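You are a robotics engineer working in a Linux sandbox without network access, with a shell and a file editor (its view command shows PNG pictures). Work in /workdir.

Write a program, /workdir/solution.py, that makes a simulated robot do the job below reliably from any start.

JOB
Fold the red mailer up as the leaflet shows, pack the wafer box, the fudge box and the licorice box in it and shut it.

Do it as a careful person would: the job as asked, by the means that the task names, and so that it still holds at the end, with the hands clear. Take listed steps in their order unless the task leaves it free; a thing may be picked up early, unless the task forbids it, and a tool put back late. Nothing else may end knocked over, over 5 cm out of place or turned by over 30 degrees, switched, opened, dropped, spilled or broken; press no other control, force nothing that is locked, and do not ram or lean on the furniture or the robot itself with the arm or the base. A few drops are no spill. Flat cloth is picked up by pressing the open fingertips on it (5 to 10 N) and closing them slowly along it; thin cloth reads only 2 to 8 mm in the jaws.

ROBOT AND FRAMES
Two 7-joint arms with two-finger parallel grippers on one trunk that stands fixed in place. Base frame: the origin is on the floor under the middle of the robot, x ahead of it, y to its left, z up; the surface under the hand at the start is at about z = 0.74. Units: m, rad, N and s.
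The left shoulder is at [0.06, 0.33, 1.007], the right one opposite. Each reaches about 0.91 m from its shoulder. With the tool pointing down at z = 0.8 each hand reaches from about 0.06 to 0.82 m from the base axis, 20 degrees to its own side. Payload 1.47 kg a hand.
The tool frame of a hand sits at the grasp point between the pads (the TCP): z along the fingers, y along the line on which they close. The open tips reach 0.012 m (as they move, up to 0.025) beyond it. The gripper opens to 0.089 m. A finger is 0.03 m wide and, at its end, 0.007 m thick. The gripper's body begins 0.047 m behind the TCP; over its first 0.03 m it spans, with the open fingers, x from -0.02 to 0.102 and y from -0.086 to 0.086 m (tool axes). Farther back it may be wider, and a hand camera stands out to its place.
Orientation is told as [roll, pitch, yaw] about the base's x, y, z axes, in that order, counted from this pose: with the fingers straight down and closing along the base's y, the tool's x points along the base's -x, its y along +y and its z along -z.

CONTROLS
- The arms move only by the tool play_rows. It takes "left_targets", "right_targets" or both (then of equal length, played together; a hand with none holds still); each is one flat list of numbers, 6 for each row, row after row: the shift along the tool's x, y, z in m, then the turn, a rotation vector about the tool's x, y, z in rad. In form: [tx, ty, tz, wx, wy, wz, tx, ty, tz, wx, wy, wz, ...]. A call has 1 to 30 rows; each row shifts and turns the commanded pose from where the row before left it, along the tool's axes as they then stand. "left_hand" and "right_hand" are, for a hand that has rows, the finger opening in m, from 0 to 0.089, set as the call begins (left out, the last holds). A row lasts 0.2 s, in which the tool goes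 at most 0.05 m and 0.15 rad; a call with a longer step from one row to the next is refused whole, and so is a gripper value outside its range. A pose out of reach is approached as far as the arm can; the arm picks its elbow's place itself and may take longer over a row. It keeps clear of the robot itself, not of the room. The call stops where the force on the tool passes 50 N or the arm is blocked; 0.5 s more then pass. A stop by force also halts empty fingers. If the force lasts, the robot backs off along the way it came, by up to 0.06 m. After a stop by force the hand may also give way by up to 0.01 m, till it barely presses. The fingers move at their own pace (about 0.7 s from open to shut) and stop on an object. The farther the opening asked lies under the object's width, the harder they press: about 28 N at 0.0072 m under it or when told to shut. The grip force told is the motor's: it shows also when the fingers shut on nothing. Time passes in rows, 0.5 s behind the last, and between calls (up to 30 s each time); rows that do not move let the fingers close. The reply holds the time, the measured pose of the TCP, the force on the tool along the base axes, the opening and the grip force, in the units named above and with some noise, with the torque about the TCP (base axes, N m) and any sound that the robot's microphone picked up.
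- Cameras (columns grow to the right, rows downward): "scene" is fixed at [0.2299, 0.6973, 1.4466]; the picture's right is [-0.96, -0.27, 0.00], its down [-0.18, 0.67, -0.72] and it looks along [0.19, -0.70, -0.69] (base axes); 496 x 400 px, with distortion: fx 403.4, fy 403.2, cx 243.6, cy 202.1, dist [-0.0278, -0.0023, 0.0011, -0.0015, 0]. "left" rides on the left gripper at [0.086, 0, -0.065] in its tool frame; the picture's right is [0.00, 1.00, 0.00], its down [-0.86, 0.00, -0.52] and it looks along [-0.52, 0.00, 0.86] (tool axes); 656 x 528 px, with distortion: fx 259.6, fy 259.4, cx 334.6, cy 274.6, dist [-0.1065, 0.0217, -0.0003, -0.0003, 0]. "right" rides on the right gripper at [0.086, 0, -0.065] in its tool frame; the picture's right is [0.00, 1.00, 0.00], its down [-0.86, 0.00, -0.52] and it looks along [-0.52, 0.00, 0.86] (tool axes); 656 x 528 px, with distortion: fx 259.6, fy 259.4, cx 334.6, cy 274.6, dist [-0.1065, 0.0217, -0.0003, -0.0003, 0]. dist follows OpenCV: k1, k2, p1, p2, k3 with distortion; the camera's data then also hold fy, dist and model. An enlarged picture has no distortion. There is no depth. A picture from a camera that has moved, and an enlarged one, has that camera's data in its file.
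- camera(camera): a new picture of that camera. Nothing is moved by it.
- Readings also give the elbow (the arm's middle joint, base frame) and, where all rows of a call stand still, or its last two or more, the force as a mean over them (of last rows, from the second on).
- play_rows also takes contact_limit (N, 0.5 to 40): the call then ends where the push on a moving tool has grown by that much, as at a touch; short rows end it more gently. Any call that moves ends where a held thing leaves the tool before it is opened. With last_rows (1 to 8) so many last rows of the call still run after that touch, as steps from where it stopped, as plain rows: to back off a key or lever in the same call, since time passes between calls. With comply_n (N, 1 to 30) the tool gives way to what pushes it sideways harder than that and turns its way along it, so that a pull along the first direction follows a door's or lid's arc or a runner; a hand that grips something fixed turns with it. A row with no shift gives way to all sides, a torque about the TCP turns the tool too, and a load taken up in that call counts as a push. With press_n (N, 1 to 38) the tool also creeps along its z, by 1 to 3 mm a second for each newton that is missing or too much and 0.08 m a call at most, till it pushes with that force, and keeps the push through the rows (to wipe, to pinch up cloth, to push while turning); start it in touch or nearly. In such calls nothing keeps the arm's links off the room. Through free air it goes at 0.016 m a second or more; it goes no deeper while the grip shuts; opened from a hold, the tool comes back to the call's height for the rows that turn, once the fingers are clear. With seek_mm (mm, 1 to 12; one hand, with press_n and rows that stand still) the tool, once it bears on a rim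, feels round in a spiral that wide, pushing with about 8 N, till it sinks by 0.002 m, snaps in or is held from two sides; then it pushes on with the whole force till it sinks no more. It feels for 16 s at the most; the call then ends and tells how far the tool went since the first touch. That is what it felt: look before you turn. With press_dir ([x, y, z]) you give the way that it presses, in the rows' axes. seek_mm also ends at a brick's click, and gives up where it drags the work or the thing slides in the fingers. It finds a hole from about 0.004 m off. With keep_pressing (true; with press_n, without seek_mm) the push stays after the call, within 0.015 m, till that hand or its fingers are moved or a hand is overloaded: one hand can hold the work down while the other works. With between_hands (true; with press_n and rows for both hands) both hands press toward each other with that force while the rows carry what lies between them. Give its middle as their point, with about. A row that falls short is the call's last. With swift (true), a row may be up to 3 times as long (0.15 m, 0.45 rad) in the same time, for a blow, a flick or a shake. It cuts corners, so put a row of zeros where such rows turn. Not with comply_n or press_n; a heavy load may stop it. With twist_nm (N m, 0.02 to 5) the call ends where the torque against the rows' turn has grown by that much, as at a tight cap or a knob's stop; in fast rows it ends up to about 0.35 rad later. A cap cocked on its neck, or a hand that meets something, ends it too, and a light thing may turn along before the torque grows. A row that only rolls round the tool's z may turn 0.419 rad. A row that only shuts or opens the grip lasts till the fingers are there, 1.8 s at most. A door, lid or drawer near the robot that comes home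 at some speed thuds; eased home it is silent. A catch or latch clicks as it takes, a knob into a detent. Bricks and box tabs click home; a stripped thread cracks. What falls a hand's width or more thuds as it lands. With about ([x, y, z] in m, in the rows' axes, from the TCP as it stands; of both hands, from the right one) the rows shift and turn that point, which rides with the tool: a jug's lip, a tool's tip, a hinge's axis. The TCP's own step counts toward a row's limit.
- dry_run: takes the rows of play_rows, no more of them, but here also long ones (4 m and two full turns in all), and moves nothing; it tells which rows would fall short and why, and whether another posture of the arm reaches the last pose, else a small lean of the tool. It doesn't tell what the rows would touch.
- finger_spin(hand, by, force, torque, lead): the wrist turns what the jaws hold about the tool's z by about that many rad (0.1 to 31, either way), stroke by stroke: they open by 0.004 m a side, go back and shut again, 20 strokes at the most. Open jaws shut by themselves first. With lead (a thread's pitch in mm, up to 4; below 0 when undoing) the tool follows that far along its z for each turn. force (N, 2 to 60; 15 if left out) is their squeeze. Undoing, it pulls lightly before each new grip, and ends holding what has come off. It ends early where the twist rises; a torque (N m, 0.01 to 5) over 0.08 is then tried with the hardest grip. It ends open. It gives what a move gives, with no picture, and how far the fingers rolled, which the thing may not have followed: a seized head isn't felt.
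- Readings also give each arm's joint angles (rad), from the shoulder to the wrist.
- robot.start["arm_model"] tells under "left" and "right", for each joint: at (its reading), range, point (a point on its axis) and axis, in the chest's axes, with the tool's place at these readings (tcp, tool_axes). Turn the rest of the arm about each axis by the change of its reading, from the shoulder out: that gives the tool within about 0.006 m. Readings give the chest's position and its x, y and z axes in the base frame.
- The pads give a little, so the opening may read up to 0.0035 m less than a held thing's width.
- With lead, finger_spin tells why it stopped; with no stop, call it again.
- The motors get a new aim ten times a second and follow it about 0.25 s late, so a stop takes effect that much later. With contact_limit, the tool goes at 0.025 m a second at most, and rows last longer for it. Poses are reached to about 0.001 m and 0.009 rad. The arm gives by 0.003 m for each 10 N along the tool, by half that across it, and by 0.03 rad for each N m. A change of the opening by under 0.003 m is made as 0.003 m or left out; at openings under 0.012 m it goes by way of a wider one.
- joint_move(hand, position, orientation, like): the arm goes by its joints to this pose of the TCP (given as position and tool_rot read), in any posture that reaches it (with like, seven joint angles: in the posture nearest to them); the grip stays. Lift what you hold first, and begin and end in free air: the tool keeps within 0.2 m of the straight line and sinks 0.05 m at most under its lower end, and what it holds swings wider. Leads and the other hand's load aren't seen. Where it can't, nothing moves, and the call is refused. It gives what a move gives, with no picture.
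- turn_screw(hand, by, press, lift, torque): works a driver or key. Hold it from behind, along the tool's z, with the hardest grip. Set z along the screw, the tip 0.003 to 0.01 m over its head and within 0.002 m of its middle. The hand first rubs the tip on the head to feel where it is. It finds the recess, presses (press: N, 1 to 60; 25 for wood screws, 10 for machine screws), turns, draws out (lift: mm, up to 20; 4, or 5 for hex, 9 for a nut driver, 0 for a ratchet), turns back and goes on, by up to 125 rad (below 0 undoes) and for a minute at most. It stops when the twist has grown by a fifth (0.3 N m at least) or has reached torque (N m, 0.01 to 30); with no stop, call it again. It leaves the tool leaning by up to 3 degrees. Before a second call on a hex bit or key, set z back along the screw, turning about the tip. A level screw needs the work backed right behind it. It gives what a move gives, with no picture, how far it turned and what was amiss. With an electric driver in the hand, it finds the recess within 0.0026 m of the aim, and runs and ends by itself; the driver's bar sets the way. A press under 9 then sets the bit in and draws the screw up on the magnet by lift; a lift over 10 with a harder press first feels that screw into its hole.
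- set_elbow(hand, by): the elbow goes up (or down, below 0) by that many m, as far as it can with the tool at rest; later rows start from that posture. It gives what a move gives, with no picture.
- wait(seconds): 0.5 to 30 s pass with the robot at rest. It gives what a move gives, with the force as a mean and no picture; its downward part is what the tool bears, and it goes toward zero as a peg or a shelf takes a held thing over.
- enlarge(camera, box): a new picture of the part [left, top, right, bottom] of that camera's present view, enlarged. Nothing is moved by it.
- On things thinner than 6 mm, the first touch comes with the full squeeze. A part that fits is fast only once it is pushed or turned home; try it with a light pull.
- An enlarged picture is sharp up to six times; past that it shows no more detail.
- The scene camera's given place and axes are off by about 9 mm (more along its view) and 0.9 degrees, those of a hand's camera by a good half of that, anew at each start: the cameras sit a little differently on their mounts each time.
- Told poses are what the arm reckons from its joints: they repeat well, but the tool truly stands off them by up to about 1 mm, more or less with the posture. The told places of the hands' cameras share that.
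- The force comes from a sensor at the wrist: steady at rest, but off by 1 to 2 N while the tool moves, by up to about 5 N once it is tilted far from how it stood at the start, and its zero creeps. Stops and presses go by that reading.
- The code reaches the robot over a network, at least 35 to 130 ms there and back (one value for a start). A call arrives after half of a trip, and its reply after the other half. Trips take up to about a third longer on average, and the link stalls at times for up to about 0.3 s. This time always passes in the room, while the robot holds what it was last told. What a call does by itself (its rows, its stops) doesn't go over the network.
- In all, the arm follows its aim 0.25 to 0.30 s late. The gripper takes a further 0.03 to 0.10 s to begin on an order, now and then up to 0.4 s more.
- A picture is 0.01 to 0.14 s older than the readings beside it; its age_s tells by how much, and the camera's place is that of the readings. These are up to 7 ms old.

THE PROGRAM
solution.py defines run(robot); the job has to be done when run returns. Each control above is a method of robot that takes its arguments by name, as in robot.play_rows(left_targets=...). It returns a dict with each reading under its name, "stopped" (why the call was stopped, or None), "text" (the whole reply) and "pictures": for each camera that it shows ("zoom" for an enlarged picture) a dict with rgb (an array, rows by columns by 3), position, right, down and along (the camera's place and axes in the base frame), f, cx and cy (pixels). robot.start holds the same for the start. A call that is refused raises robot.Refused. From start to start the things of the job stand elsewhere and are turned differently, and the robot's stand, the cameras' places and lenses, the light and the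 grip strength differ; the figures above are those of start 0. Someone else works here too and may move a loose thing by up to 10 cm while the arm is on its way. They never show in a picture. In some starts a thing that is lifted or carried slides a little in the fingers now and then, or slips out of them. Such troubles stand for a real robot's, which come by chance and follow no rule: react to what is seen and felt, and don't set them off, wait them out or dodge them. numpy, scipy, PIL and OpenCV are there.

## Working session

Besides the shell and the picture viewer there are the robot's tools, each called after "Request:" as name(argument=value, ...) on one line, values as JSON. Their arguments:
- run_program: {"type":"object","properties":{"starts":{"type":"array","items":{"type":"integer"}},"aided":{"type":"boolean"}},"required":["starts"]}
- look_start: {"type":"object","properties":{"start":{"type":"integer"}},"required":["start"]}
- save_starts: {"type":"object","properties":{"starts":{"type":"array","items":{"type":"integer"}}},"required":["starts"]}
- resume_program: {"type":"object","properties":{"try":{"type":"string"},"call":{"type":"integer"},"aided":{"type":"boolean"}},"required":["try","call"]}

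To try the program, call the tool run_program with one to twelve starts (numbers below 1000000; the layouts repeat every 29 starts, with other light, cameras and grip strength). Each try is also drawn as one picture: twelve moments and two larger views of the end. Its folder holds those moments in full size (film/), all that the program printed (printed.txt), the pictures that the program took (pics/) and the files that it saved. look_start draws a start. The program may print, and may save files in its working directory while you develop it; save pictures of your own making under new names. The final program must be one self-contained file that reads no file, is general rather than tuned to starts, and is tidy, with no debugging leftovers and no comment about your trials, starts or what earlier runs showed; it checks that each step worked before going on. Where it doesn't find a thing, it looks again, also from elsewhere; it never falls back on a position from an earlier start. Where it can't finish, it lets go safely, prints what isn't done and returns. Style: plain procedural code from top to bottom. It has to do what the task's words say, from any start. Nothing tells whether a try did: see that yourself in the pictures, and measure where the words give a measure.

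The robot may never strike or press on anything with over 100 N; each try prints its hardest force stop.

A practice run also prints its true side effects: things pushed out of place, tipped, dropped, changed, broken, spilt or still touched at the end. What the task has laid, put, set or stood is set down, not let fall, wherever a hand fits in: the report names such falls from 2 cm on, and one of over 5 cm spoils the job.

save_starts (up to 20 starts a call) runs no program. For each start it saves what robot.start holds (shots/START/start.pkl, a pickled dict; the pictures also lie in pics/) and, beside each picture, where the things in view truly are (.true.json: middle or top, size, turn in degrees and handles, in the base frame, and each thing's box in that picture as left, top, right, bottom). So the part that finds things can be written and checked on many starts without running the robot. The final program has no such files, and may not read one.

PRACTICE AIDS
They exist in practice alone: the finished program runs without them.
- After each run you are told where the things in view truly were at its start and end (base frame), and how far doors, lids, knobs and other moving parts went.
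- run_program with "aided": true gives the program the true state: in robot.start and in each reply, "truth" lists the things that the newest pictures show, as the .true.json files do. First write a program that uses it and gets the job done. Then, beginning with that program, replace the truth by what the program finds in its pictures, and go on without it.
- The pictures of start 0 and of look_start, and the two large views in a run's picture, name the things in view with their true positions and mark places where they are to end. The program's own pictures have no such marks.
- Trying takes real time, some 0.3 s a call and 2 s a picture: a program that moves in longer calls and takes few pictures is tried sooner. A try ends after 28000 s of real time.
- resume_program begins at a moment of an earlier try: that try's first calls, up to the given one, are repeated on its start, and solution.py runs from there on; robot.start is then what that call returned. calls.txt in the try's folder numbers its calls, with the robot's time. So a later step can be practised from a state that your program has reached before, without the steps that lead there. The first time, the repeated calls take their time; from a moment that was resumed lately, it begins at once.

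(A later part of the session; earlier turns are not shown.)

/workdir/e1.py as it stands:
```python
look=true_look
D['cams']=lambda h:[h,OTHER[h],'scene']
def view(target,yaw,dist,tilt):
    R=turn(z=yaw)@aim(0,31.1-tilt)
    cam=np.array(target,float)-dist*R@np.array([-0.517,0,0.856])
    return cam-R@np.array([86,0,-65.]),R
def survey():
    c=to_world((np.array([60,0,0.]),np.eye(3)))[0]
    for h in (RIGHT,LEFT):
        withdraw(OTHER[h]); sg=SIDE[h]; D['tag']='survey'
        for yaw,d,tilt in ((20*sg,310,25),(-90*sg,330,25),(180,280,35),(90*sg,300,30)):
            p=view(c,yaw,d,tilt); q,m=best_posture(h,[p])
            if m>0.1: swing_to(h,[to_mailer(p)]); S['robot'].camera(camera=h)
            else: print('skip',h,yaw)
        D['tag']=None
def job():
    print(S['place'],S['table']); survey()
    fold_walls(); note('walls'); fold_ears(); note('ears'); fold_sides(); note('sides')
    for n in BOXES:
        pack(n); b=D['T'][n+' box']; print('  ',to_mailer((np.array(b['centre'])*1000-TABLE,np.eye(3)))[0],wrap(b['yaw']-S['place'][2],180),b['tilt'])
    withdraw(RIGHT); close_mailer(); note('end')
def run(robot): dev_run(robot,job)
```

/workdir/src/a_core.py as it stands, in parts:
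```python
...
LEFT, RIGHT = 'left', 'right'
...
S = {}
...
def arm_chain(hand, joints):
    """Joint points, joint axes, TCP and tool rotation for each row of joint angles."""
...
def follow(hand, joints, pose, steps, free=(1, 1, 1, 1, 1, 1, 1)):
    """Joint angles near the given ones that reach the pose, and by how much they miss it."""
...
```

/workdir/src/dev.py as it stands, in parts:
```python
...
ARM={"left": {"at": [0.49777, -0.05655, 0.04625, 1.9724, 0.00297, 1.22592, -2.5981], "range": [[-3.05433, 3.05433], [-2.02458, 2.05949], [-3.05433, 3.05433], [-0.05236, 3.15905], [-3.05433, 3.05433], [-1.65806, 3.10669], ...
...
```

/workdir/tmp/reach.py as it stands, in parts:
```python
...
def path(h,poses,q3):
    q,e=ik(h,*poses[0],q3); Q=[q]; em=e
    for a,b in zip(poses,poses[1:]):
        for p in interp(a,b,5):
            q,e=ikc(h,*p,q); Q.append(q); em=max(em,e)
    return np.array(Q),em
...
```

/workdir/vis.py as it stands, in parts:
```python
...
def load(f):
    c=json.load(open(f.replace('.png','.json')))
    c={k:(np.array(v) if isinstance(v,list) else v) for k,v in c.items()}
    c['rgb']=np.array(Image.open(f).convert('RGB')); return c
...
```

View /workdir/runs/085_start1/film.png

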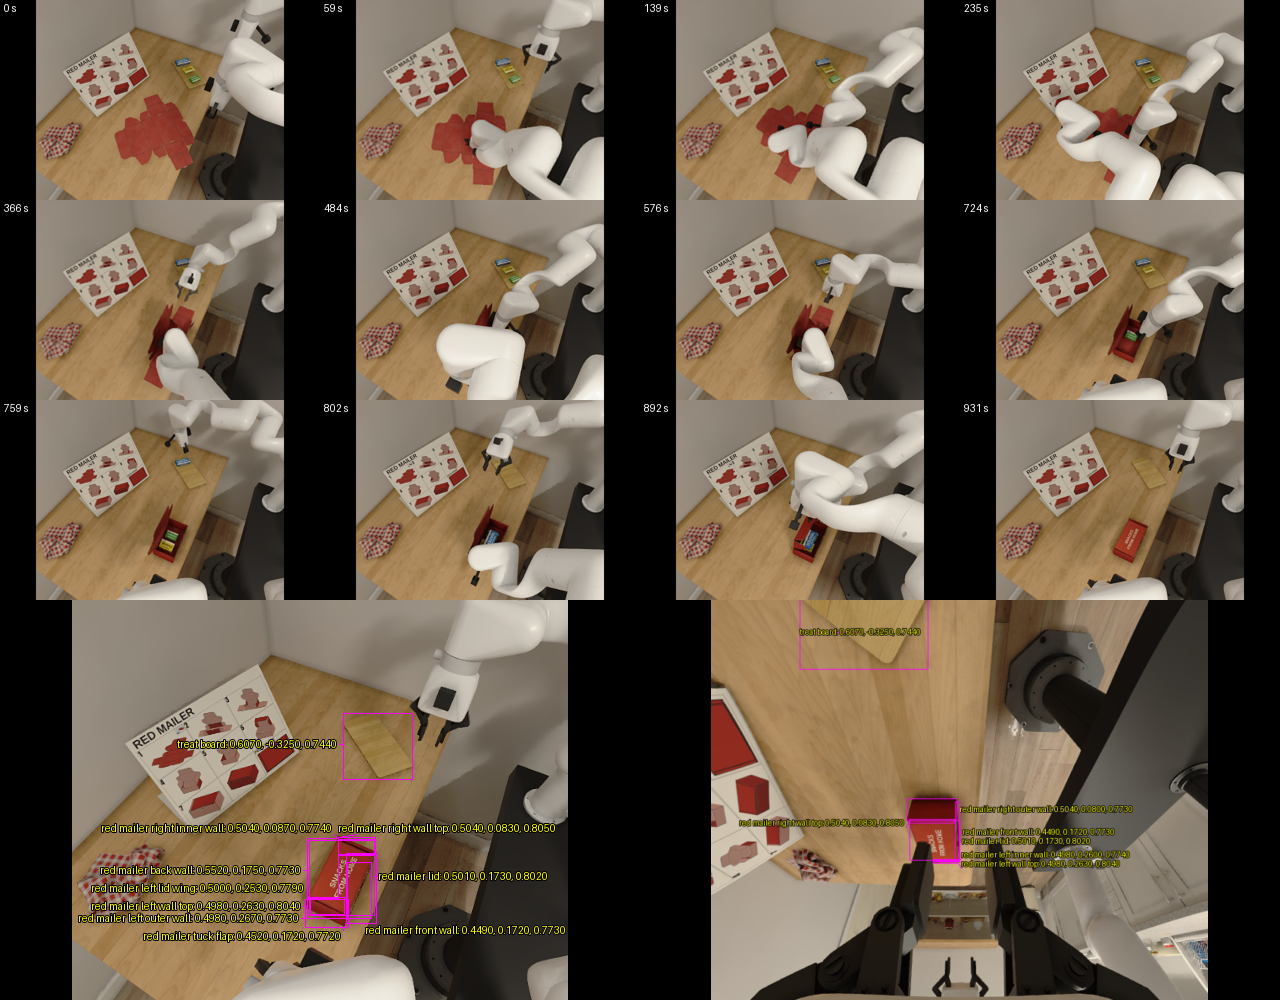

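```bash
cd /workdir; head -24 runs/085_start17/printed.txt | cut -c1-140; python3 tmp/lg.py 085:17 343 400 | grep -v camer | cut -c1-170
```

```text
[306.  197.   -3.1] (210.0, 660.0)
31 slid: F [-6.  4. 19.] w76  [ 55. -32.   1.]
  moved [-6.1 -4.  -1.9] -> [361. 165.  -2.]
57 peel out 0.6 floor 0.0: F [-12.  -2.   2.] w0 front=30 
68 peel out 1.0 floor -7.9: F [-5.  1.  2.] w0 front=61 
69 front up: F [-3.  1.  1.] w0 front=82 
70 front over: F [-9. -6. 14.] w0 lfe=-20 front=145 rfe=-20 
  moved [-7.   1.  -0.2] -> [353.  167.   -2.1]
100 peel out 0.7 floor 0.2: F [-0.  0.  0.] w0 lfe=-16 front=88 rfe=-16 
110 peel out 0.4 floor -0.2: F [4. 1. 0.] w0 back=23 lid=13 lw=13 
120 peel out 1.1 floor -7.8: F [5. 1. 1.] w0  
121 back up: F [ 1.  0. -0.] w0 back=79 lid=8 
  moved [11.  -2.   0.2] -> [364.  167.   -1.9]
  moved [-11.    1.   -0.2] -> [353.  168.   -2.1]
145 back 135: F [ 1. -0.  0.] w0 back=131 lw=0 
146 back over: F [ 3.  1. 13.] w0 back=140 lid=11 rbe=-6 
164 slid: F [-6. -5. 18.] w76 back=79 lid=0 lbe=-8 [ 76.   66.  -10.9]
  moved [-14.2   3.   -4.9] -> [430.  234.  -12.8]
178 slid: F [-6. -6. 19.] w76  [38.  18.   1.7]
  moved [-6.4  0.9 -1.2] -> [468.  252.  -11.3]
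183 walls:  
205 ear: F [ 0. -2.  2.] w9 back=94 lid=-3 rw=-3 rbe=167 
219 ear: F [0. 0. 0.] w8 back=85 rbe=96 rfe=168 
249 ear: F [-2.  0.  3.] w9 back=91 lbe=172 rfe=97 
343 play_ r n2 p14 tip[  -1.7 -225.2   32.8] F[ 0. -4.  2.] w0 M[472.  256.  -11.2] back=85 rbe=96 lbe=99 lo=48 rt=14 li=28 lt=11 lfe=94 front=88 rfe=96 ri=31 
344 play_ r n19  tip[ -11.2 -191.3   26.9] F[-0.  0. -1.] w0 ro=9 rt=7 ri=39 
345 play_ r n12  tip[-18.2 -73.9  89.8] F[ 0. -2.  3.] w0 ro=91 rt=15 ri=52 
346 wait  
347 play_ r n12  tip[ -20.5 -252.2  193.3] F[ 0.  1. -1.] w0 ro=48 
351 play_ r n4  tip[ -19.6 -253.2  289. ] F[ 1.  1. -1.] w0  
352 joint r n0  tip[   6.4 -217.4  291.7] F[ 0.  1. -1.] w0  
356 play_ r n6  tip[   6.  -216.3  148. ] F[ 0.  1. -0.] w54 ri=27 
357 play_ r n26  tip[  5.4 -74.7  54.5] F[0. 1. 1.] w54 ro=90 ri=104 
358 play_ r n2  tip[ 12.4 -75.   40.9] F[-1.  1.  0.] w44 rbe=91 ro=88 rfe=94 ri=122 
359 play_ r n2  tip[ 15.8 -80.4  35.1] F[-1.  1.  2.] w28 ro=90 rfe=91 ri=138 
360 play_ r n2  tip[ 15.6 -84.5  33.5] F[0. 7. 1.] w20 ri=132 
361 play_ r n4  tip[ 15.6 -88.9  31.5] F[-0.  4.  1.] w12 ri=124 
362 play_ r n1  tip[ 15.9 -89.2  29.5] F[-1. -1.  8.] w11 ri=123 
363 play_ r n1  tip[ 16.6 -89.7  24.8] F[-1.  1.  5.] w10  
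364 play_ r n1  tip[ 16.9 -90.1  23.8] F[-1. -1.  6.] w9 ri=120 
365 play_ r n1  tip[ 16.5 -90.2  22.9] F[ 1.  3. -0.] w9 ri=117 
366 play_ r n1  tip[ 16.5 -90.2  22.9] F[-2. -3.  9.] w9  
367 play_ r n1  tip[ 16.5 -90.2  22.9] F[-2. -5. 12.] w9  
368 play_ r n1  tip[ 16.5 -90.   22.9] F[-3. -7. 16.] w9  
369 play_ r n1  tip[ 16.8 -90.   22.8] F[-4. -9. 19.] w9  
370 play_ r n1  tip[ 16.8 -89.9  22.5] F[ -5. -10.  22.] w9 ri=114 
371 play_ r n1  tip[ 16.9 -89.8  22. ] F[ -5. -11.  23.] w10 ri=108 
372 play_ r n1  tip[ 17.1 -89.6  19.5] F[-1. -3.  3.] w10 back=88 rfe=90 ri=87 
373 play_ r n1  tip[ 17.7 -88.8  19.4] F[ -2. -11.  24.] w11 ri=86 
374 play_ r n1  tip[ 17.7 -88.7  19.4] F[ -4. -13.  28.] w11  
375 play_ r n1  tip[ 17.7 -88.7  19.3] F[ -3. -14.  31.] w11  
376 play_ r n1  tip[ 17.8 -88.5  19.3] F[ -5. -17.  35.] w12  
377 play_ r n1  tip[ 17.8 -88.3  19.3] F[ -5. -18.  38.] w12  
378 play_ r n1  tip[ 17.8 -88.3  19.2] F[ -6. -20.  41.] w12  
379 play_ r n1  tip[ 17.9 -88.2  19.2] F[ -6. -21.  42.] w12  
380 play_ r n3  tip[ 17.8 -89.2  18.9] F[ -5. -19.  36.] w10  
381 play_ l n10  tip[  0.6  36.8 272.7] F[ 0.  1. -1.] w0 M[473. 263. -10.] rbe=89 
382 joint l n0  tip[-61.6 161.9 276.1] F[ 0.  0. -0.] w0  
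383 play_ l n1  tip[-61.5 162.  286.5] F[ 0.  0. -1.] w0  
384 joint l n0  tip[  9.2 207.9 291.2] F[-0.  0. -0.] w0  
388 play_ l n6  tip[  6.9 215.1 148.2] F[-0.  0. -1.] w54 M[474.  265.  -10.2]  
389 play_ l n26  tip[ 7.7 73.8 54.9] F[0. 0. 1.] w54 lo=90 li=93 
390 play_ l n2  tip[12.8 72.7 42. ] F[-1.  1.  1.] w44 li=109 
391 play_ l n2  tip[14.2 79.9 33.8] F[1. 0. 0.] w30 lbe=89 li=129 lfe=89 
392 play_ l n1  tip[16.4 79.7 34.3] F[ 0. -1.  0.] w30  
393 play_ l n2  tip[15.9 85.  31.7] F[-0. -3.  1.] w20 li=132 
394 play_ l n4  tip[16.2 88.7 30.9] F[ 1. -2.  0.] w11 li=124 
395 play_ l n1  tip[16.  89.7 30.1] F[ 1. -1.  1.] w11 li=122 
396 play_ l n1  tip[15.8 89.8 30. ] F[ 1. -0.  1.] w10  
397 play_ l n1  tip[15.8 89.8 29.9] F[1. 0. 0.] w10  
398 play_ l n1  tip[15.8 89.7 29.9] F[1. 0. 0.] w10  
399 play_ l n1  tip[15.8 89.7 29.9] F[1. 0. 0.] w10 li=120 
400 play_ l n1  tip[15.8 89.7 29.9] F[1. 0. 0.] w10  
```

```bash
cd /workdir && cat > tmp/q2.py <<'EOF'
import sys; sys.path.insert(0,'/workdir')
from off import *
np.set_printoptions(precision=2)
S.update(arm_model=ARM,chest=np.array([0,0,267.]))
def pts(h,q):
    p,a,t,R=arm_chain(h,np.array([q])); p=p[0]
    seg=lambda a,b,n:a+np.linspace(0,1,n)[:,None]*(b-a)
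    return {'upper':seg(p[1],p[3],6),'fore':seg(p[3],p[4],8),'wrist':seg(p[4],p[6],3),'hand':seg(p[6],t[0]-60*R[0][:,2],4)}
for run in sys.argv[1:]:
    L=pickle.load(open('/workdir/runs/%s/log.pkl'%run,'rb')); last=None
    for i,(n,k,r,p,tag) in enumerate(L):
        if 'left_joint angles' not in r: continue
        A=pts(LEFT,r['left_joint angles']); B=pts(RIGHT,r['right_joint angles'])
        d={a+'-'+b:np.linalg.norm(A[a][:,None]-B[b],axis=2).min() for a in A for b in B}
        near={k:int(v) for k,v in d.items() if v<(150 if k=='hand-hand' else 200)}
        bad=[l[:60] for l in r['text'].split('\n') if 'leant' in l or 'other arm' in l]
        key=tuple(near)
        if (near and key!=last) or (bad and i<397): print(run,i+1,near,bad,*((np.array(r['left_joint angles']),r['left_elbow'],r['right_elbow']) if bad else ()))
        last=key
EOF
python3 tmp/q2.py 085_start17 085_start1 | cut -c1-260
```

```text
085_start17 47 {'fore-wrist': 169, 'fore-hand': 169, 'wrist-wrist': 175, 'wrist-hand': 175} []
085_start17 52 {'fore-wrist': 190, 'fore-hand': 190, 'wrist-wrist': 185, 'wrist-hand': 185, 'hand-wrist': 192} []
085_start17 58 {'fore-wrist': 176, 'fore-hand': 176, 'wrist-wrist': 183, 'wrist-hand': 183} []
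085_start17 62 {'fore-wrist': 190, 'fore-hand': 190, 'wrist-wrist': 183, 'wrist-hand': 183, 'hand-wrist': 190} []
085_start17 68 {'fore-wrist': 153, 'fore-hand': 153, 'wrist-wrist': 153, 'wrist-hand': 153, 'hand-wrist': 179, 'hand-hand': 142} []
085_start17 70 {'wrist-hand': 189, 'hand-wrist': 196, 'hand-hand': 136} []
085_start17 72 {'fore-wrist': 184, 'fore-hand': 184, 'wrist-wrist': 195, 'wrist-hand': 192} []
085_start17 121 {'hand-wrist': 193} []
085_start17 144 {'hand-fore': 198, 'hand-wrist': 191} []
085_start17 145 {'wrist-fore': 192, 'wrist-wrist': 192, 'hand-fore': 188, 'hand-wrist': 188} []
085_start17 146 {'wrist-wrist': 190, 'wrist-hand': 190, 'hand-wrist': 184} []
085_start17 148 {'hand-fore': 191, 'hand-wrist': 191} []
085_start17 357 {'wrist-wrist': 172, 'wrist-hand': 159, 'hand-wrist': 172, 'hand-hand': 143} []
085_start17 361 {'wrist-wrist': 176, 'wrist-hand': 172, 'hand-wrist': 175} []
085_start17 371 {'wrist-wrist': 175, 'wrist-hand': 172, 'hand-wrist': 172, 'hand-hand': 149} []
085_start17 372 {'wrist-wrist': 175, 'wrist-hand': 173, 'hand-wrist': 173} []
085_start17 373 {'wrist-wrist': 176, 'wrist-hand': 174, 'hand-wrist': 173, 'hand-hand': 149} []
085_start17 374 {'wrist-wrist': 176, 'wrist-hand': 174, 'hand-wrist': 173} []
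085_start17 375 {'wrist-wrist': 176, 'wrist-hand': 173, 'hand-wrist': 173, 'hand-hand': 149} []
085_start17 376 {'wrist-wrist': 176, 'wrist-hand': 174, 'hand-wrist': 173} []
085_start17 378 {'wrist-wrist': 176, 'wrist-hand': 173, 'hand-wrist': 173, 'hand-hand': 149} []
085_start17 389 {'fore-fore': 162, 'fore-wrist': 156, 'fore-hand': 165, 'wrist-fore': 169, 'wrist-wrist': 156, 'wrist-hand': 156, 'hand-wrist': 166} []
085_start17 391 {'fore-fore': 145, 'fore-wrist': 145, 'fore-hand': 148, 'wrist-fore': 167, 'wrist-wrist': 145, 'wrist-hand': 148, 'hand-wrist': 172} ['the left forearm leant on something, up to 13 N'] [-1.62 -0.74  1.72  2.65  2.18  0.72 -1.82] [0.122, 0.1279,
085_start17 395 {'fore-fore': 148, 'fore-wrist': 148, 'fore-hand': 153, 'wrist-fore': 177, 'wrist-wrist': 153, 'wrist-hand': 153, 'hand-wrist': 181} ['left hand out of reach, approached as far as the arm can: ro'] [-1.68 -0.76  1.74  2.64  2.17  0.76 -1.84] [0
085_start17 416 {'fore-fore': 195, 'fore-wrist': 195, 'wrist-fore': 196, 'wrist-wrist': 196, 'wrist-hand': 199, 'hand-wrist': 181} []
085_start17 456 {'hand-wrist': 170} []
085_start17 460 {'hand-wrist': 169} []
085_start17 561 {'hand-wrist': 192} []
085_start17 562 {'wrist-wrist': 183, 'wrist-hand': 183, 'hand-wrist': 173} []
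085_start17 571 {'hand-wrist': 174} []
085_start1 83 {'fore-wrist': 161, 'fore-hand': 161, 'wrist-wrist': 173, 'wrist-hand': 173} []
085_start1 88 {'fore-wrist': 187, 'fore-hand': 187, 'wrist-wrist': 184, 'wrist-hand': 184, 'hand-wrist': 193} []
085_start1 94 {'fore-wrist': 168, 'fore-hand': 168, 'wrist-wrist': 181, 'wrist-hand': 181} []
085_start1 98 {'fore-wrist': 184, 'fore-hand': 184, 'wrist-wrist': 181, 'wrist-hand': 181, 'hand-wrist': 193} []
085_start1 104 {'fore-wrist': 156, 'fore-hand': 156, 'wrist-wrist': 156, 'wrist-hand': 156, 'hand-wrist': 181, 'hand-hand': 144} []
085_start1 106 {'wrist-hand': 189, 'hand-wrist': 196, 'hand-hand': 136} []
085_start1 108 {'fore-wrist': 189, 'fore-hand': 189, 'wrist-hand': 196} []
085_start1 132 {'wrist-hand': 196} []
085_start1 172 {'hand-wrist': 191} []
085_start1 196 {'hand-wrist': 194} []
085_start1 197 {'wrist-wrist': 195, 'wrist-hand': 195, 'hand-wrist': 187} []
085_start1 378 {'wrist-wrist': 174, 'wrist-hand': 160, 'hand-wrist': 174, 'hand-hand': 144} []
085_start1 382 {'wrist-wrist': 178, 'wrist-hand': 174, 'hand-wrist': 176} []
085_start1 403 {'wrist-wrist': 171, 'wrist-hand': 171, 'hand-wrist': 168} []
085_start1 554 {'hand-wrist': 197} []
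085_start1 556 {'wrist-wrist': 196, 'wrist-hand': 196, 'hand-wrist': 174} []
085_start1 557 {'wrist-wrist': 170, 'wrist-hand': 169, 'hand-wrist': 168, 'hand-hand': 145} []
085_start1 567 {'wrist-wrist': 187, 'wrist-hand': 187, 'hand-wrist': 170} []
```

```bash
cd /workdir && python3 tmp/lg.py 085:17 384 393 q | grep -v camer | sed 's/F\[.*\] w/w/' | cut -c1-130; python3 tmp/lg.py 085:1 398 410 q | grep -v camer| sed 's/F\[.*\] w/w/' | cut -c1-130; cat > tmp/q3.py <<'EOF'
# compare the arm's real redundancy resolution with min-norm tracking
import sys; sys.path.insert(0,'/workdir')
from off import *
np.set_printoptions(precision=2)
S.update(arm_model=ARM,chest=np.array([0,0,267.]))
for run in sys.argv[1:]:
    L=pickle.load(open('/workdir/runs/%s/log.pkl'%run,'rb')); prev=None
    for i,(n,k,r,p,tag) in enumerate(L):
        if 'left_joint angles' not in r: continue
        if n=='play_rows' and prev and not r['stopped']:
            h='left' if 'left_targets' in k else 'right'; q=np.array([prev[h+'_joint angles']]); q0=q[0].copy()
            _,_,t,R=arm_chain(h,q); t,R=t[0],R[0]
            for row in np.reshape(k[h+'_targets'],(-1,6)):
                t=t+R@row[:3]*1000; R=R@Rotation.from_rotvec(row[3:]).as_matrix(); q,_=follow(h,q,(t,R),4)
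            d=np.array(r[h+'_joint angles'])-q[0]
            if np.abs(d).max()>0.3: print(run,i+1,h[0],'from',q0,'pred',q[0],'real',np.array(r[h+'_joint angles']))
        prev=r
EOF
python3 tmp/q3.py 085_start17 085_start1
```

```text
384 joint l n0  tip[  9.2 207.9 291.2] w0 q[-1.57, -0.74, 0.87, 2.39, 1.31, 1.13, -1.46] M[474.  264.  -10.3] back=88 rbe=89 lbe=9
388 play_ l n6  tip[  6.9 215.1 148.2] w54 q[-1.72, -0.51, 1.25, 2.54, 1.63, 0.81, -1.82]  
389 play_ l n26  tip[ 7.7 73.8 54.9] w54 q[-1.49, -0.61, 1.59, 2.71, 2.24, 0.64, -1.96] lo=90 li=93 
390 play_ l n2  tip[12.8 72.7 42. ] w44 q[-1.56, -0.73, 1.67, 2.68, 2.19, 0.71, -1.83] li=109 
391 play_ l n2  tip[14.2 79.9 33.8] w30 q[-1.62, -0.74, 1.72, 2.65, 2.18, 0.72, -1.82] lbe=89 li=129 lfe=89 
392 play_ l n1  tip[16.4 79.7 34.3] w30 q[-1.63, -0.74, 1.72, 2.65, 2.18, 0.73, -1.83]  
393 play_ l n2  tip[15.9 85.  31.7] w20 q[-1.66, -0.75, 1.73, 2.65, 2.18, 0.75, -1.84] li=132 
398 joint l n0  tip[  6.9 213.5 290.7] w0 q[1.0, -1.19, -0.89, 2.59, -1.3, 0.99, 0.78] M[500.  173.    3.1] lfe=95 front=89 lo=48 
402 play_ l n6  tip[  6.3 217.4 148.7] w54 q[1.02, -1.15, -1.34, 2.75, -1.83, 0.76, 1.02]  
403 play_ l n26  tip[ 5.8 76.3 55.1] w54 q[1.68, -1.09, -1.62, 2.72, -2.24, 1.04, 1.68] lo=90 li=108 
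404 play_ l n2  tip[11.6 74.8 42. ] w44 q[1.74, -1.12, -1.66, 2.67, -2.21, 1.04, 1.64] lo=88 li=125 lbe=94 
405 play_ l n2  tip[14.5 81.8 35.2] w28 q[1.73, -1.12, -1.68, 2.65, -2.2, 1.02, 1.61] lfe=90 lo=90 li=140 lbe=90 
406 play_ l n2  tip[13.6 85.  33.4] w20 q[1.72, -1.12, -1.69, 2.66, -2.21, 1.0, 1.61] li=132 
407 play_ l n4  tip[14.1 88.6 31.2] w12 q[1.71, -1.12, -1.7, 2.65, -2.21, 1.0, 1.6] li=126 
408 play_ l n1  tip[14.4 89.5 29.7] w10 q[1.71, -1.12, -1.71, 2.65, -2.22, 1.0, 1.6] li=123 
409 play_ l n1  tip[15.1 89.9 25.1] w10 q[1.72, -1.12, -1.72, 2.65, -2.24, 1.0, 1.61] li=120 
410 play_ l n1  tip[15.3 89.9 24.7] w10 q[1.73, -1.12, -1.73, 2.65, -2.24, 1.01, 1.62]  
```

```bash
cd /workdir && ls && wc -l src/*.py e1.py && cat build.sh && cat src/a_core.py
```

```text
__pycache__
build.sh
e1.py
geo.py
kin.py
lib.py
lib0.py
lib1.py
mock.py
mont.py
off.py
pics
runs
shots
solution.py
src
start0
tmp
vis.py
  306 src/a_core.py
   53 src/b_model.py
  105 src/b_vision.py
  374 src/c_steps.py
   60 src/dev.py
   22 e1.py
  920 total
#!/bin/bash
cd /workdir; cat src/a_core.py src/b_*.py src/c_steps.py src/dev.py e1.py > solution.py; python3 -c "import ast;ast.parse(open('solution.py').read())"
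"""Fold the red mailer, pack the three boxes into it and shut it.

Lengths are in mm and angles in degrees, except in calls to the robot. World frame: the base
frame with z counted from the table top. Mailer frame: origin in the middle of the mailer's
floor, u toward the lid, v to the left, z up. A pose is a pair (position, rotation matrix).
"""
import cv2
import numpy as np
from scipy.spatial.transform import Rotation

LEFT, RIGHT = 'left', 'right'
SIDE = {LEFT: 1, RIGHT: -1}
OTHER = {LEFT: RIGHT, RIGHT: LEFT}
TABLE = np.array([0.0, 0.0, 740.0])
DOWN = np.diag([-1.0, 1.0, -1.0])
FINGER_EDGE = 15.4
RIGHT_LIMIT = -460

S = {}


# ---------------------------------------------------------------- poses

def cos(angle):
    return np.cos(np.radians(angle))


def sin(angle):
    return np.sin(np.radians(angle))


def wrap(angle, period=360):
    return (angle + period / 2) % period - period / 2


def turn(x=0.0, y=0.0, z=0.0):
    return Rotation.from_rotvec([x, y, z], degrees=True).as_matrix()


def turn_between(first, second):
    return Rotation.from_matrix(first.T @ second).as_rotvec()


def aim(yaw, lean_u=0, lean_v=0):
    """Hand pointing down, its camera toward -u at yaw 0, its wrist leaning toward u and v."""
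    return turn(-lean_v, lean_u) @ turn(z=yaw) @ DOWN


def fingertip(opening=0, edge=0):
    """The middle of the fingertips in the tool frame, or with edge=1 their edge on the camera's side."""
    return np.array([edge * FINGER_EDGE, 0, np.interp(opening, [0, 20, 50, 65, 89], [24.2, 25.2, 22.8, 19.7, 12])])


def tip_at(u, v, z, rotation, opening=0, edge=0):
    return np.array([u, v, z]) - rotation @ fingertip(opening, edge), rotation


def edge_at(yaw, out, across, z, lean):
    """The shut fingers' edge, `out` from the mailer's middle in the direction `yaw` and facing it."""
    return tip_at(*turn(z=yaw) @ [out, across, z], turn(z=yaw) @ aim(0, lean), edge=1)


def carried(place, pose):
    """A pose given in the frame that lies at place = (x, y, yaw)."""
    rotation = turn(z=place[2])
    return rotation @ pose[0] + [place[0], place[1], 0], rotation @ pose[1]


def to_world(pose):
    return carried(S['place'], pose)


def to_mailer(pose):
    x, y, yaw = S['place']
    return turn(z=-yaw) @ (pose[0] - [x, y, 0]), turn(z=-yaw) @ pose[1]


def measured(hand):
    reading = S['reading']
    rotation = Rotation.from_euler('xyz', reading[hand + '_tool_rot']).as_matrix() @ DOWN
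    return np.array(reading[hand + '_position']) * 1000 - TABLE, rotation


def tip_now(hand, edge=0):
    position, rotation = to_mailer(measured(hand))
    return position + rotation @ fingertip(0, edge)


def shifted(hand, du=0, dv=0, dz=0):
    position, rotation = to_mailer(S['target'][hand])
    return position + [du, dv, dz], rotation


def force(hand):
    return turn(z=-S['place'][2]) @ S['reading'][hand + '_ft_force']


def opening(hand):
    return S['reading'][hand + '_gripper_width'] * 1000


def subdivide(start, path, step, angle=0.12):
    poses = []
    for end in path:
        shift, rotation = end[0] - start[0], turn_between(start[1], end[1])
        count = int(max(1, np.ceil(np.linalg.norm(shift) / step), np.ceil(np.linalg.norm(rotation) / angle)))
        for part in np.arange(1, count + 1) / count:
            poses.append((start[0] + part * shift, start[1] @ Rotation.from_rotvec(part * rotation).as_matrix()))
        start = end
    return poses


# ---------------------------------------------------------------- arm postures

def arm_chain(hand, joints):
    """Joint points, joint axes, TCP and tool rotation for each row of joint angles."""
    model = S['arm_model'][hand]
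    rotation = np.tile(np.eye(3), (len(joints), 1, 1))
    origin = np.tile(S['chest'], (len(joints), 1))
    points, axes = [], []
    for k in range(7):
        point, axis = 1000 * np.array(model['point'][k]), np.array(model['axis'][k])
        points.append(origin + rotation @ point)
        axes.append(rotation @ axis)
        step = Rotation.from_rotvec(np.outer(joints[:, k] - model['at'][k], axis)).as_matrix()
        origin = origin + np.einsum('nij,nj->ni', rotation, point - step @ point)
        rotation = rotation @ step
    tcp = origin + rotation @ (1000 * np.array(model['tcp']))
    return np.stack(points, 1), np.stack(axes, 1), tcp, rotation @ np.transpose(model['tool_axes'])


def follow(hand, joints, pose, steps, free=(1, 1, 1, 1, 1, 1, 1)):
    """Joint angles near the given ones that reach the pose, and by how much they miss it."""
    for _ in range(steps):
        points, axes, tcp, tool = arm_chain(hand, joints)
        error = np.hstack([pose[0] - tcp, 300 * Rotation.from_matrix(pose[1] @ tool.transpose(0, 2, 1)).as_rotvec()])
        jacobian = np.dstack([np.cross(axes, tcp[:, None] - points), 300 * axes]) * np.array(free)[:, None]
        square = jacobian.transpose(0, 2, 1) @ jacobian + 200 * np.eye(6)
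        change = (jacobian @ np.linalg.solve(square, error[..., None]))[..., 0]
        joints = joints + change / np.maximum(1, np.abs(change).max(1, keepdims=True) / 0.3)
    return joints, np.linalg.norm(error, axis=1)


def posture_margin(hand, joints):
    """How far (rad) each posture stays from joint stops, full stretch, the body and the right wall."""
    low, high = np.transpose(S['arm_model'][hand]['range'])
    points, axes, _, _ = arm_chain(hand, joints)
    margins = [2 * (joints - low).min(1), 2 * (high - joints).min(1), joints[:, 3] - 0.4, 3.1 - joints[:, 3],
               2.6 - joints[:, 5], (points[:, 3, 2] - 300) / 200, (SIDE[hand] * points[:, 3, 1] - 20) / 200]
    if hand == RIGHT:
        bulge = points[:, 3, 1] - 125 * np.abs(axes[:, 3, 1]) - 45
        margins.append((np.minimum(bulge, points[:, 4, 1] - 90) - RIGHT_LIMIT) / 100 + 0.2)
    return np.min(margins, axis=0)


def best_posture(hand, path):
    """The joint angles at the start of a path (world frame) from which the arm follows it best."""
    wrist = path[0][0] - 247 * path[0][1][:, 2] - arm_chain(hand, np.zeros((1, 7)))[0][0, 0]
    heading = -SIDE[hand] * np.arctan2(wrist[1], wrist[0])
    start = np.array([[heading - 0.6 * elbow, 0.2, elbow, 2.0, roll, 0.9, spin]
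                      for elbow in np.linspace(-1.5, 1.5, 11) for roll in (-1.2, 0, 1.2) for spin in (-2, 0, 2)])
    start, _ = follow(hand, start, path[0], 50, free=(1, 1, 0, 1, 1, 1, 1))
    start[:, ::2] = wrap(start[:, ::2], 2 * np.pi)
    joints, margin, travel = start, np.full(len(start), 0.7), 0
    for pose in path[:1] + subdivide(path[0], path[1:], 40, 0.2):
        before = joints
        joints, miss = follow(hand, joints, pose, 4)
        margin = np.minimum(margin, posture_margin(hand, joints) - miss / 10)
        travel = np.maximum(travel, np.abs(joints - before).max(1))
    best = np.argmax(margin - 0.08 * np.abs(start[:, 2]) - 0.5 * travel)
    return start[best], margin[best]


# ---------------------------------------------------------------- moving

def play(hand, poses, **options):
    rows, last = [], S['target'][hand]
    for pose in poses:
        rows += [*last[1].T @ (pose[0] - last[0]) / 1000, *turn_between(last[1], pose[1])]
        last = pose
    S['reading'] = S['robot'].play_rows(**{hand + '_targets': [float(x) for x in rows]}, **options)
    S['target'][hand] = measured(hand) if S['reading']['stopped'] or 'press_n' in options else last
    return S['reading']['stopped']


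def move(hand, path, step=30, grip=None, slack=15, **options):
    """Move along poses given in the mailer frame. True if a contact limit ended the move."""
    if grip is not None:
        options[hand + '_hand'] = grip / 1000
    poses = subdivide(S['target'][hand], [to_world(pose) for pose in path], step)
    while poses:
        stopped = play(hand, poses[:30], **options)
        position, rotation = measured(hand)
        if stopped and 'left the tool' in stopped:
            gaps = [np.linalg.norm(p - position) + 200 * np.linalg.norm(turn_between(r, rotation)) for p, r in poses[:30]]
            poses = [(position, rotation)] * 6 * ('press_n' in options) + subdivide((position, rotation), poses[int(np.argmin(gaps)):], step)
        elif stopped and 'contact_limit' in options:
            return True
        elif stopped or np.linalg.norm(position - S['target'][hand][0]) > slack:
            S['target'][hand] = position, rotation
            raise RuntimeError(f'the {hand} hand did not get where it was sent ({stopped or "fell short"})')
        else:
            poses = poses[30:]
    return False


def touch(hand, pose, limit, step=2):
    return move(hand, [pose], step=step, contact_limit=limit)


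def set_grip(hand, width, rows=4):
    move(hand, [shifted(hand)] * rows, grip=width, slack=40)


def wait(seconds):
    S['reading'] = S['robot'].wait(seconds=seconds)


def joint_move(hand, pose, joints):
    low, high = np.transpose(S['arm_model'][hand]['range'])
    try:
        S['reading'] = S['robot'].joint_move(
            hand=hand, position=[float(x) for x in (pose[0] + TABLE) / 1000],
            orientation=[float(x) for x in Rotation.from_matrix(pose[1] @ DOWN).as_euler('xyz')],
            like=[float(x) for x in np.clip(joints, low, high)])
    except S['robot'].Refused:
        return False
    S['target'][hand] = measured(hand)
    return np.linalg.norm(S['target'][hand][0] - pose[0]) < 15


def swing_to(hand, path):
    """Go by the joints to the first pose of the path, in the posture that suits all of it; in stages if need be."""
    path = [to_world(pose) for pose in path]
    joints, _ = best_posture(hand, path)
    for extra in (0, 60, 120):
        if joint_move(hand, path[0], joints):
            return
        start, height = np.array(S['reading'][hand + '_joint angles']), max(path[0][0][2], measured(hand)[0][2]) + extra
        stages = start + np.outer([0.2, 0.4, 0.6, 0.8], joints - start)
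        for stage, position, rotation in zip(stages, *arm_chain(hand, stages)[2:]):
            note('stage %s' % joint_move(hand, raised((position, rotation), height), stage))
    if not joint_move(hand, path[0], joints):
        raise RuntimeError(f'the {hand} arm found no way to its next place')


def raised(pose, height):
    return np.array([pose[0][0], pose[0][1], max(pose[0][2], height)]), pose[1]


def travel_height():
    """TCP height at which a hand passes over the mailer as it now stands."""
    return max(panel[:, 2].max() for panel in panel_outlines(S['fold']).values()) + 90


def rise(hand, height=None):
    """Go straight up. A press that was kept ends on the way and leaves the hand a little short."""
    S['target'][hand] = measured(hand)
    move(hand, [raised(shifted(hand), height or travel_height())], slack=60)
    S['target'][hand] = measured(hand)


def approach(hand, path, grip=0):
    """Come over the start of the path, look where the mailer lies now, and go down to it."""
    for _ in range(3):
        height, before = travel_height(), S['place'].copy()
        rise(hand)
        swing_to(hand, [raised(path[0], height)] + path + [raised(path[-1], height)])
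        look(hand)
        if np.hypot(*(S['place'] - before)[:2]) < 20 and abs(S['place'][2] - before[2]) < 6:
            break
    move(hand, [raised(path[0], height), path[0]], grip=grip)


def withdraw(hand):
    """Lift the hand clear and park it on its own side, its camera on the mailer."""
    sg = SIDE[hand]
    rise(hand)
    swing_to(hand, [to_mailer((np.array([440, 150 + 290 * sg, 300]), aim(-90 * sg, 0, 15 * sg)))])


def press_down(hand, newtons, brace=0):
    """Press on what lies under the fingers; slanted toward the shoulder, as the arm yields outward."""
    position, rotation = S['target'][hand]
    inward = (arm_chain(hand, np.zeros((1, 7)))[0][0, 0] - position) * [1, 1, 0]
    way = 0.2 * inward / np.linalg.norm(inward) + [0, 0, -1]
    rows = [(position, rotation)] * 8 + [to_world(shifted(hand, du=brace))] * 4 * (brace != 0)
    play(hand, rows, press_n=newtons, keep_pressing=True, press_dir=[float(x) for x in rotation.T @ way / np.linalg.norm(way)])


def pin(hand, u, v, rotation, spread=0, z=3, newtons=26, brace=0, then=()):
    """Hold the mailer down with the fingertips at this point of it."""
    z += FINGER_EDGE * abs(rotation[2, 0]) + (4.7 + spread / 2) * abs(rotation[2, 1])
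    path = [tip_at(u, v, z + height, rotation, spread) for height in (50, 6, -6)]
    approach(hand, path + [carried(place, path[1]) for place in then], grip=spread)
    move(hand, path[1:2])
    if not touch(hand, path[2], 4):
        raise RuntimeError('the mailer was not under the holding hand')
    press_down(hand, newtons, brace)
    S['held at'][hand] = measured(hand)[0]


def keep_up(holder):
    """The mailer goes along with the hand that holds it when that yields."""
    S['place'][:2] += (measured(holder)[0] - S['held at'][holder])[:2]
    S['held at'][holder] = measured(holder)[0]
```

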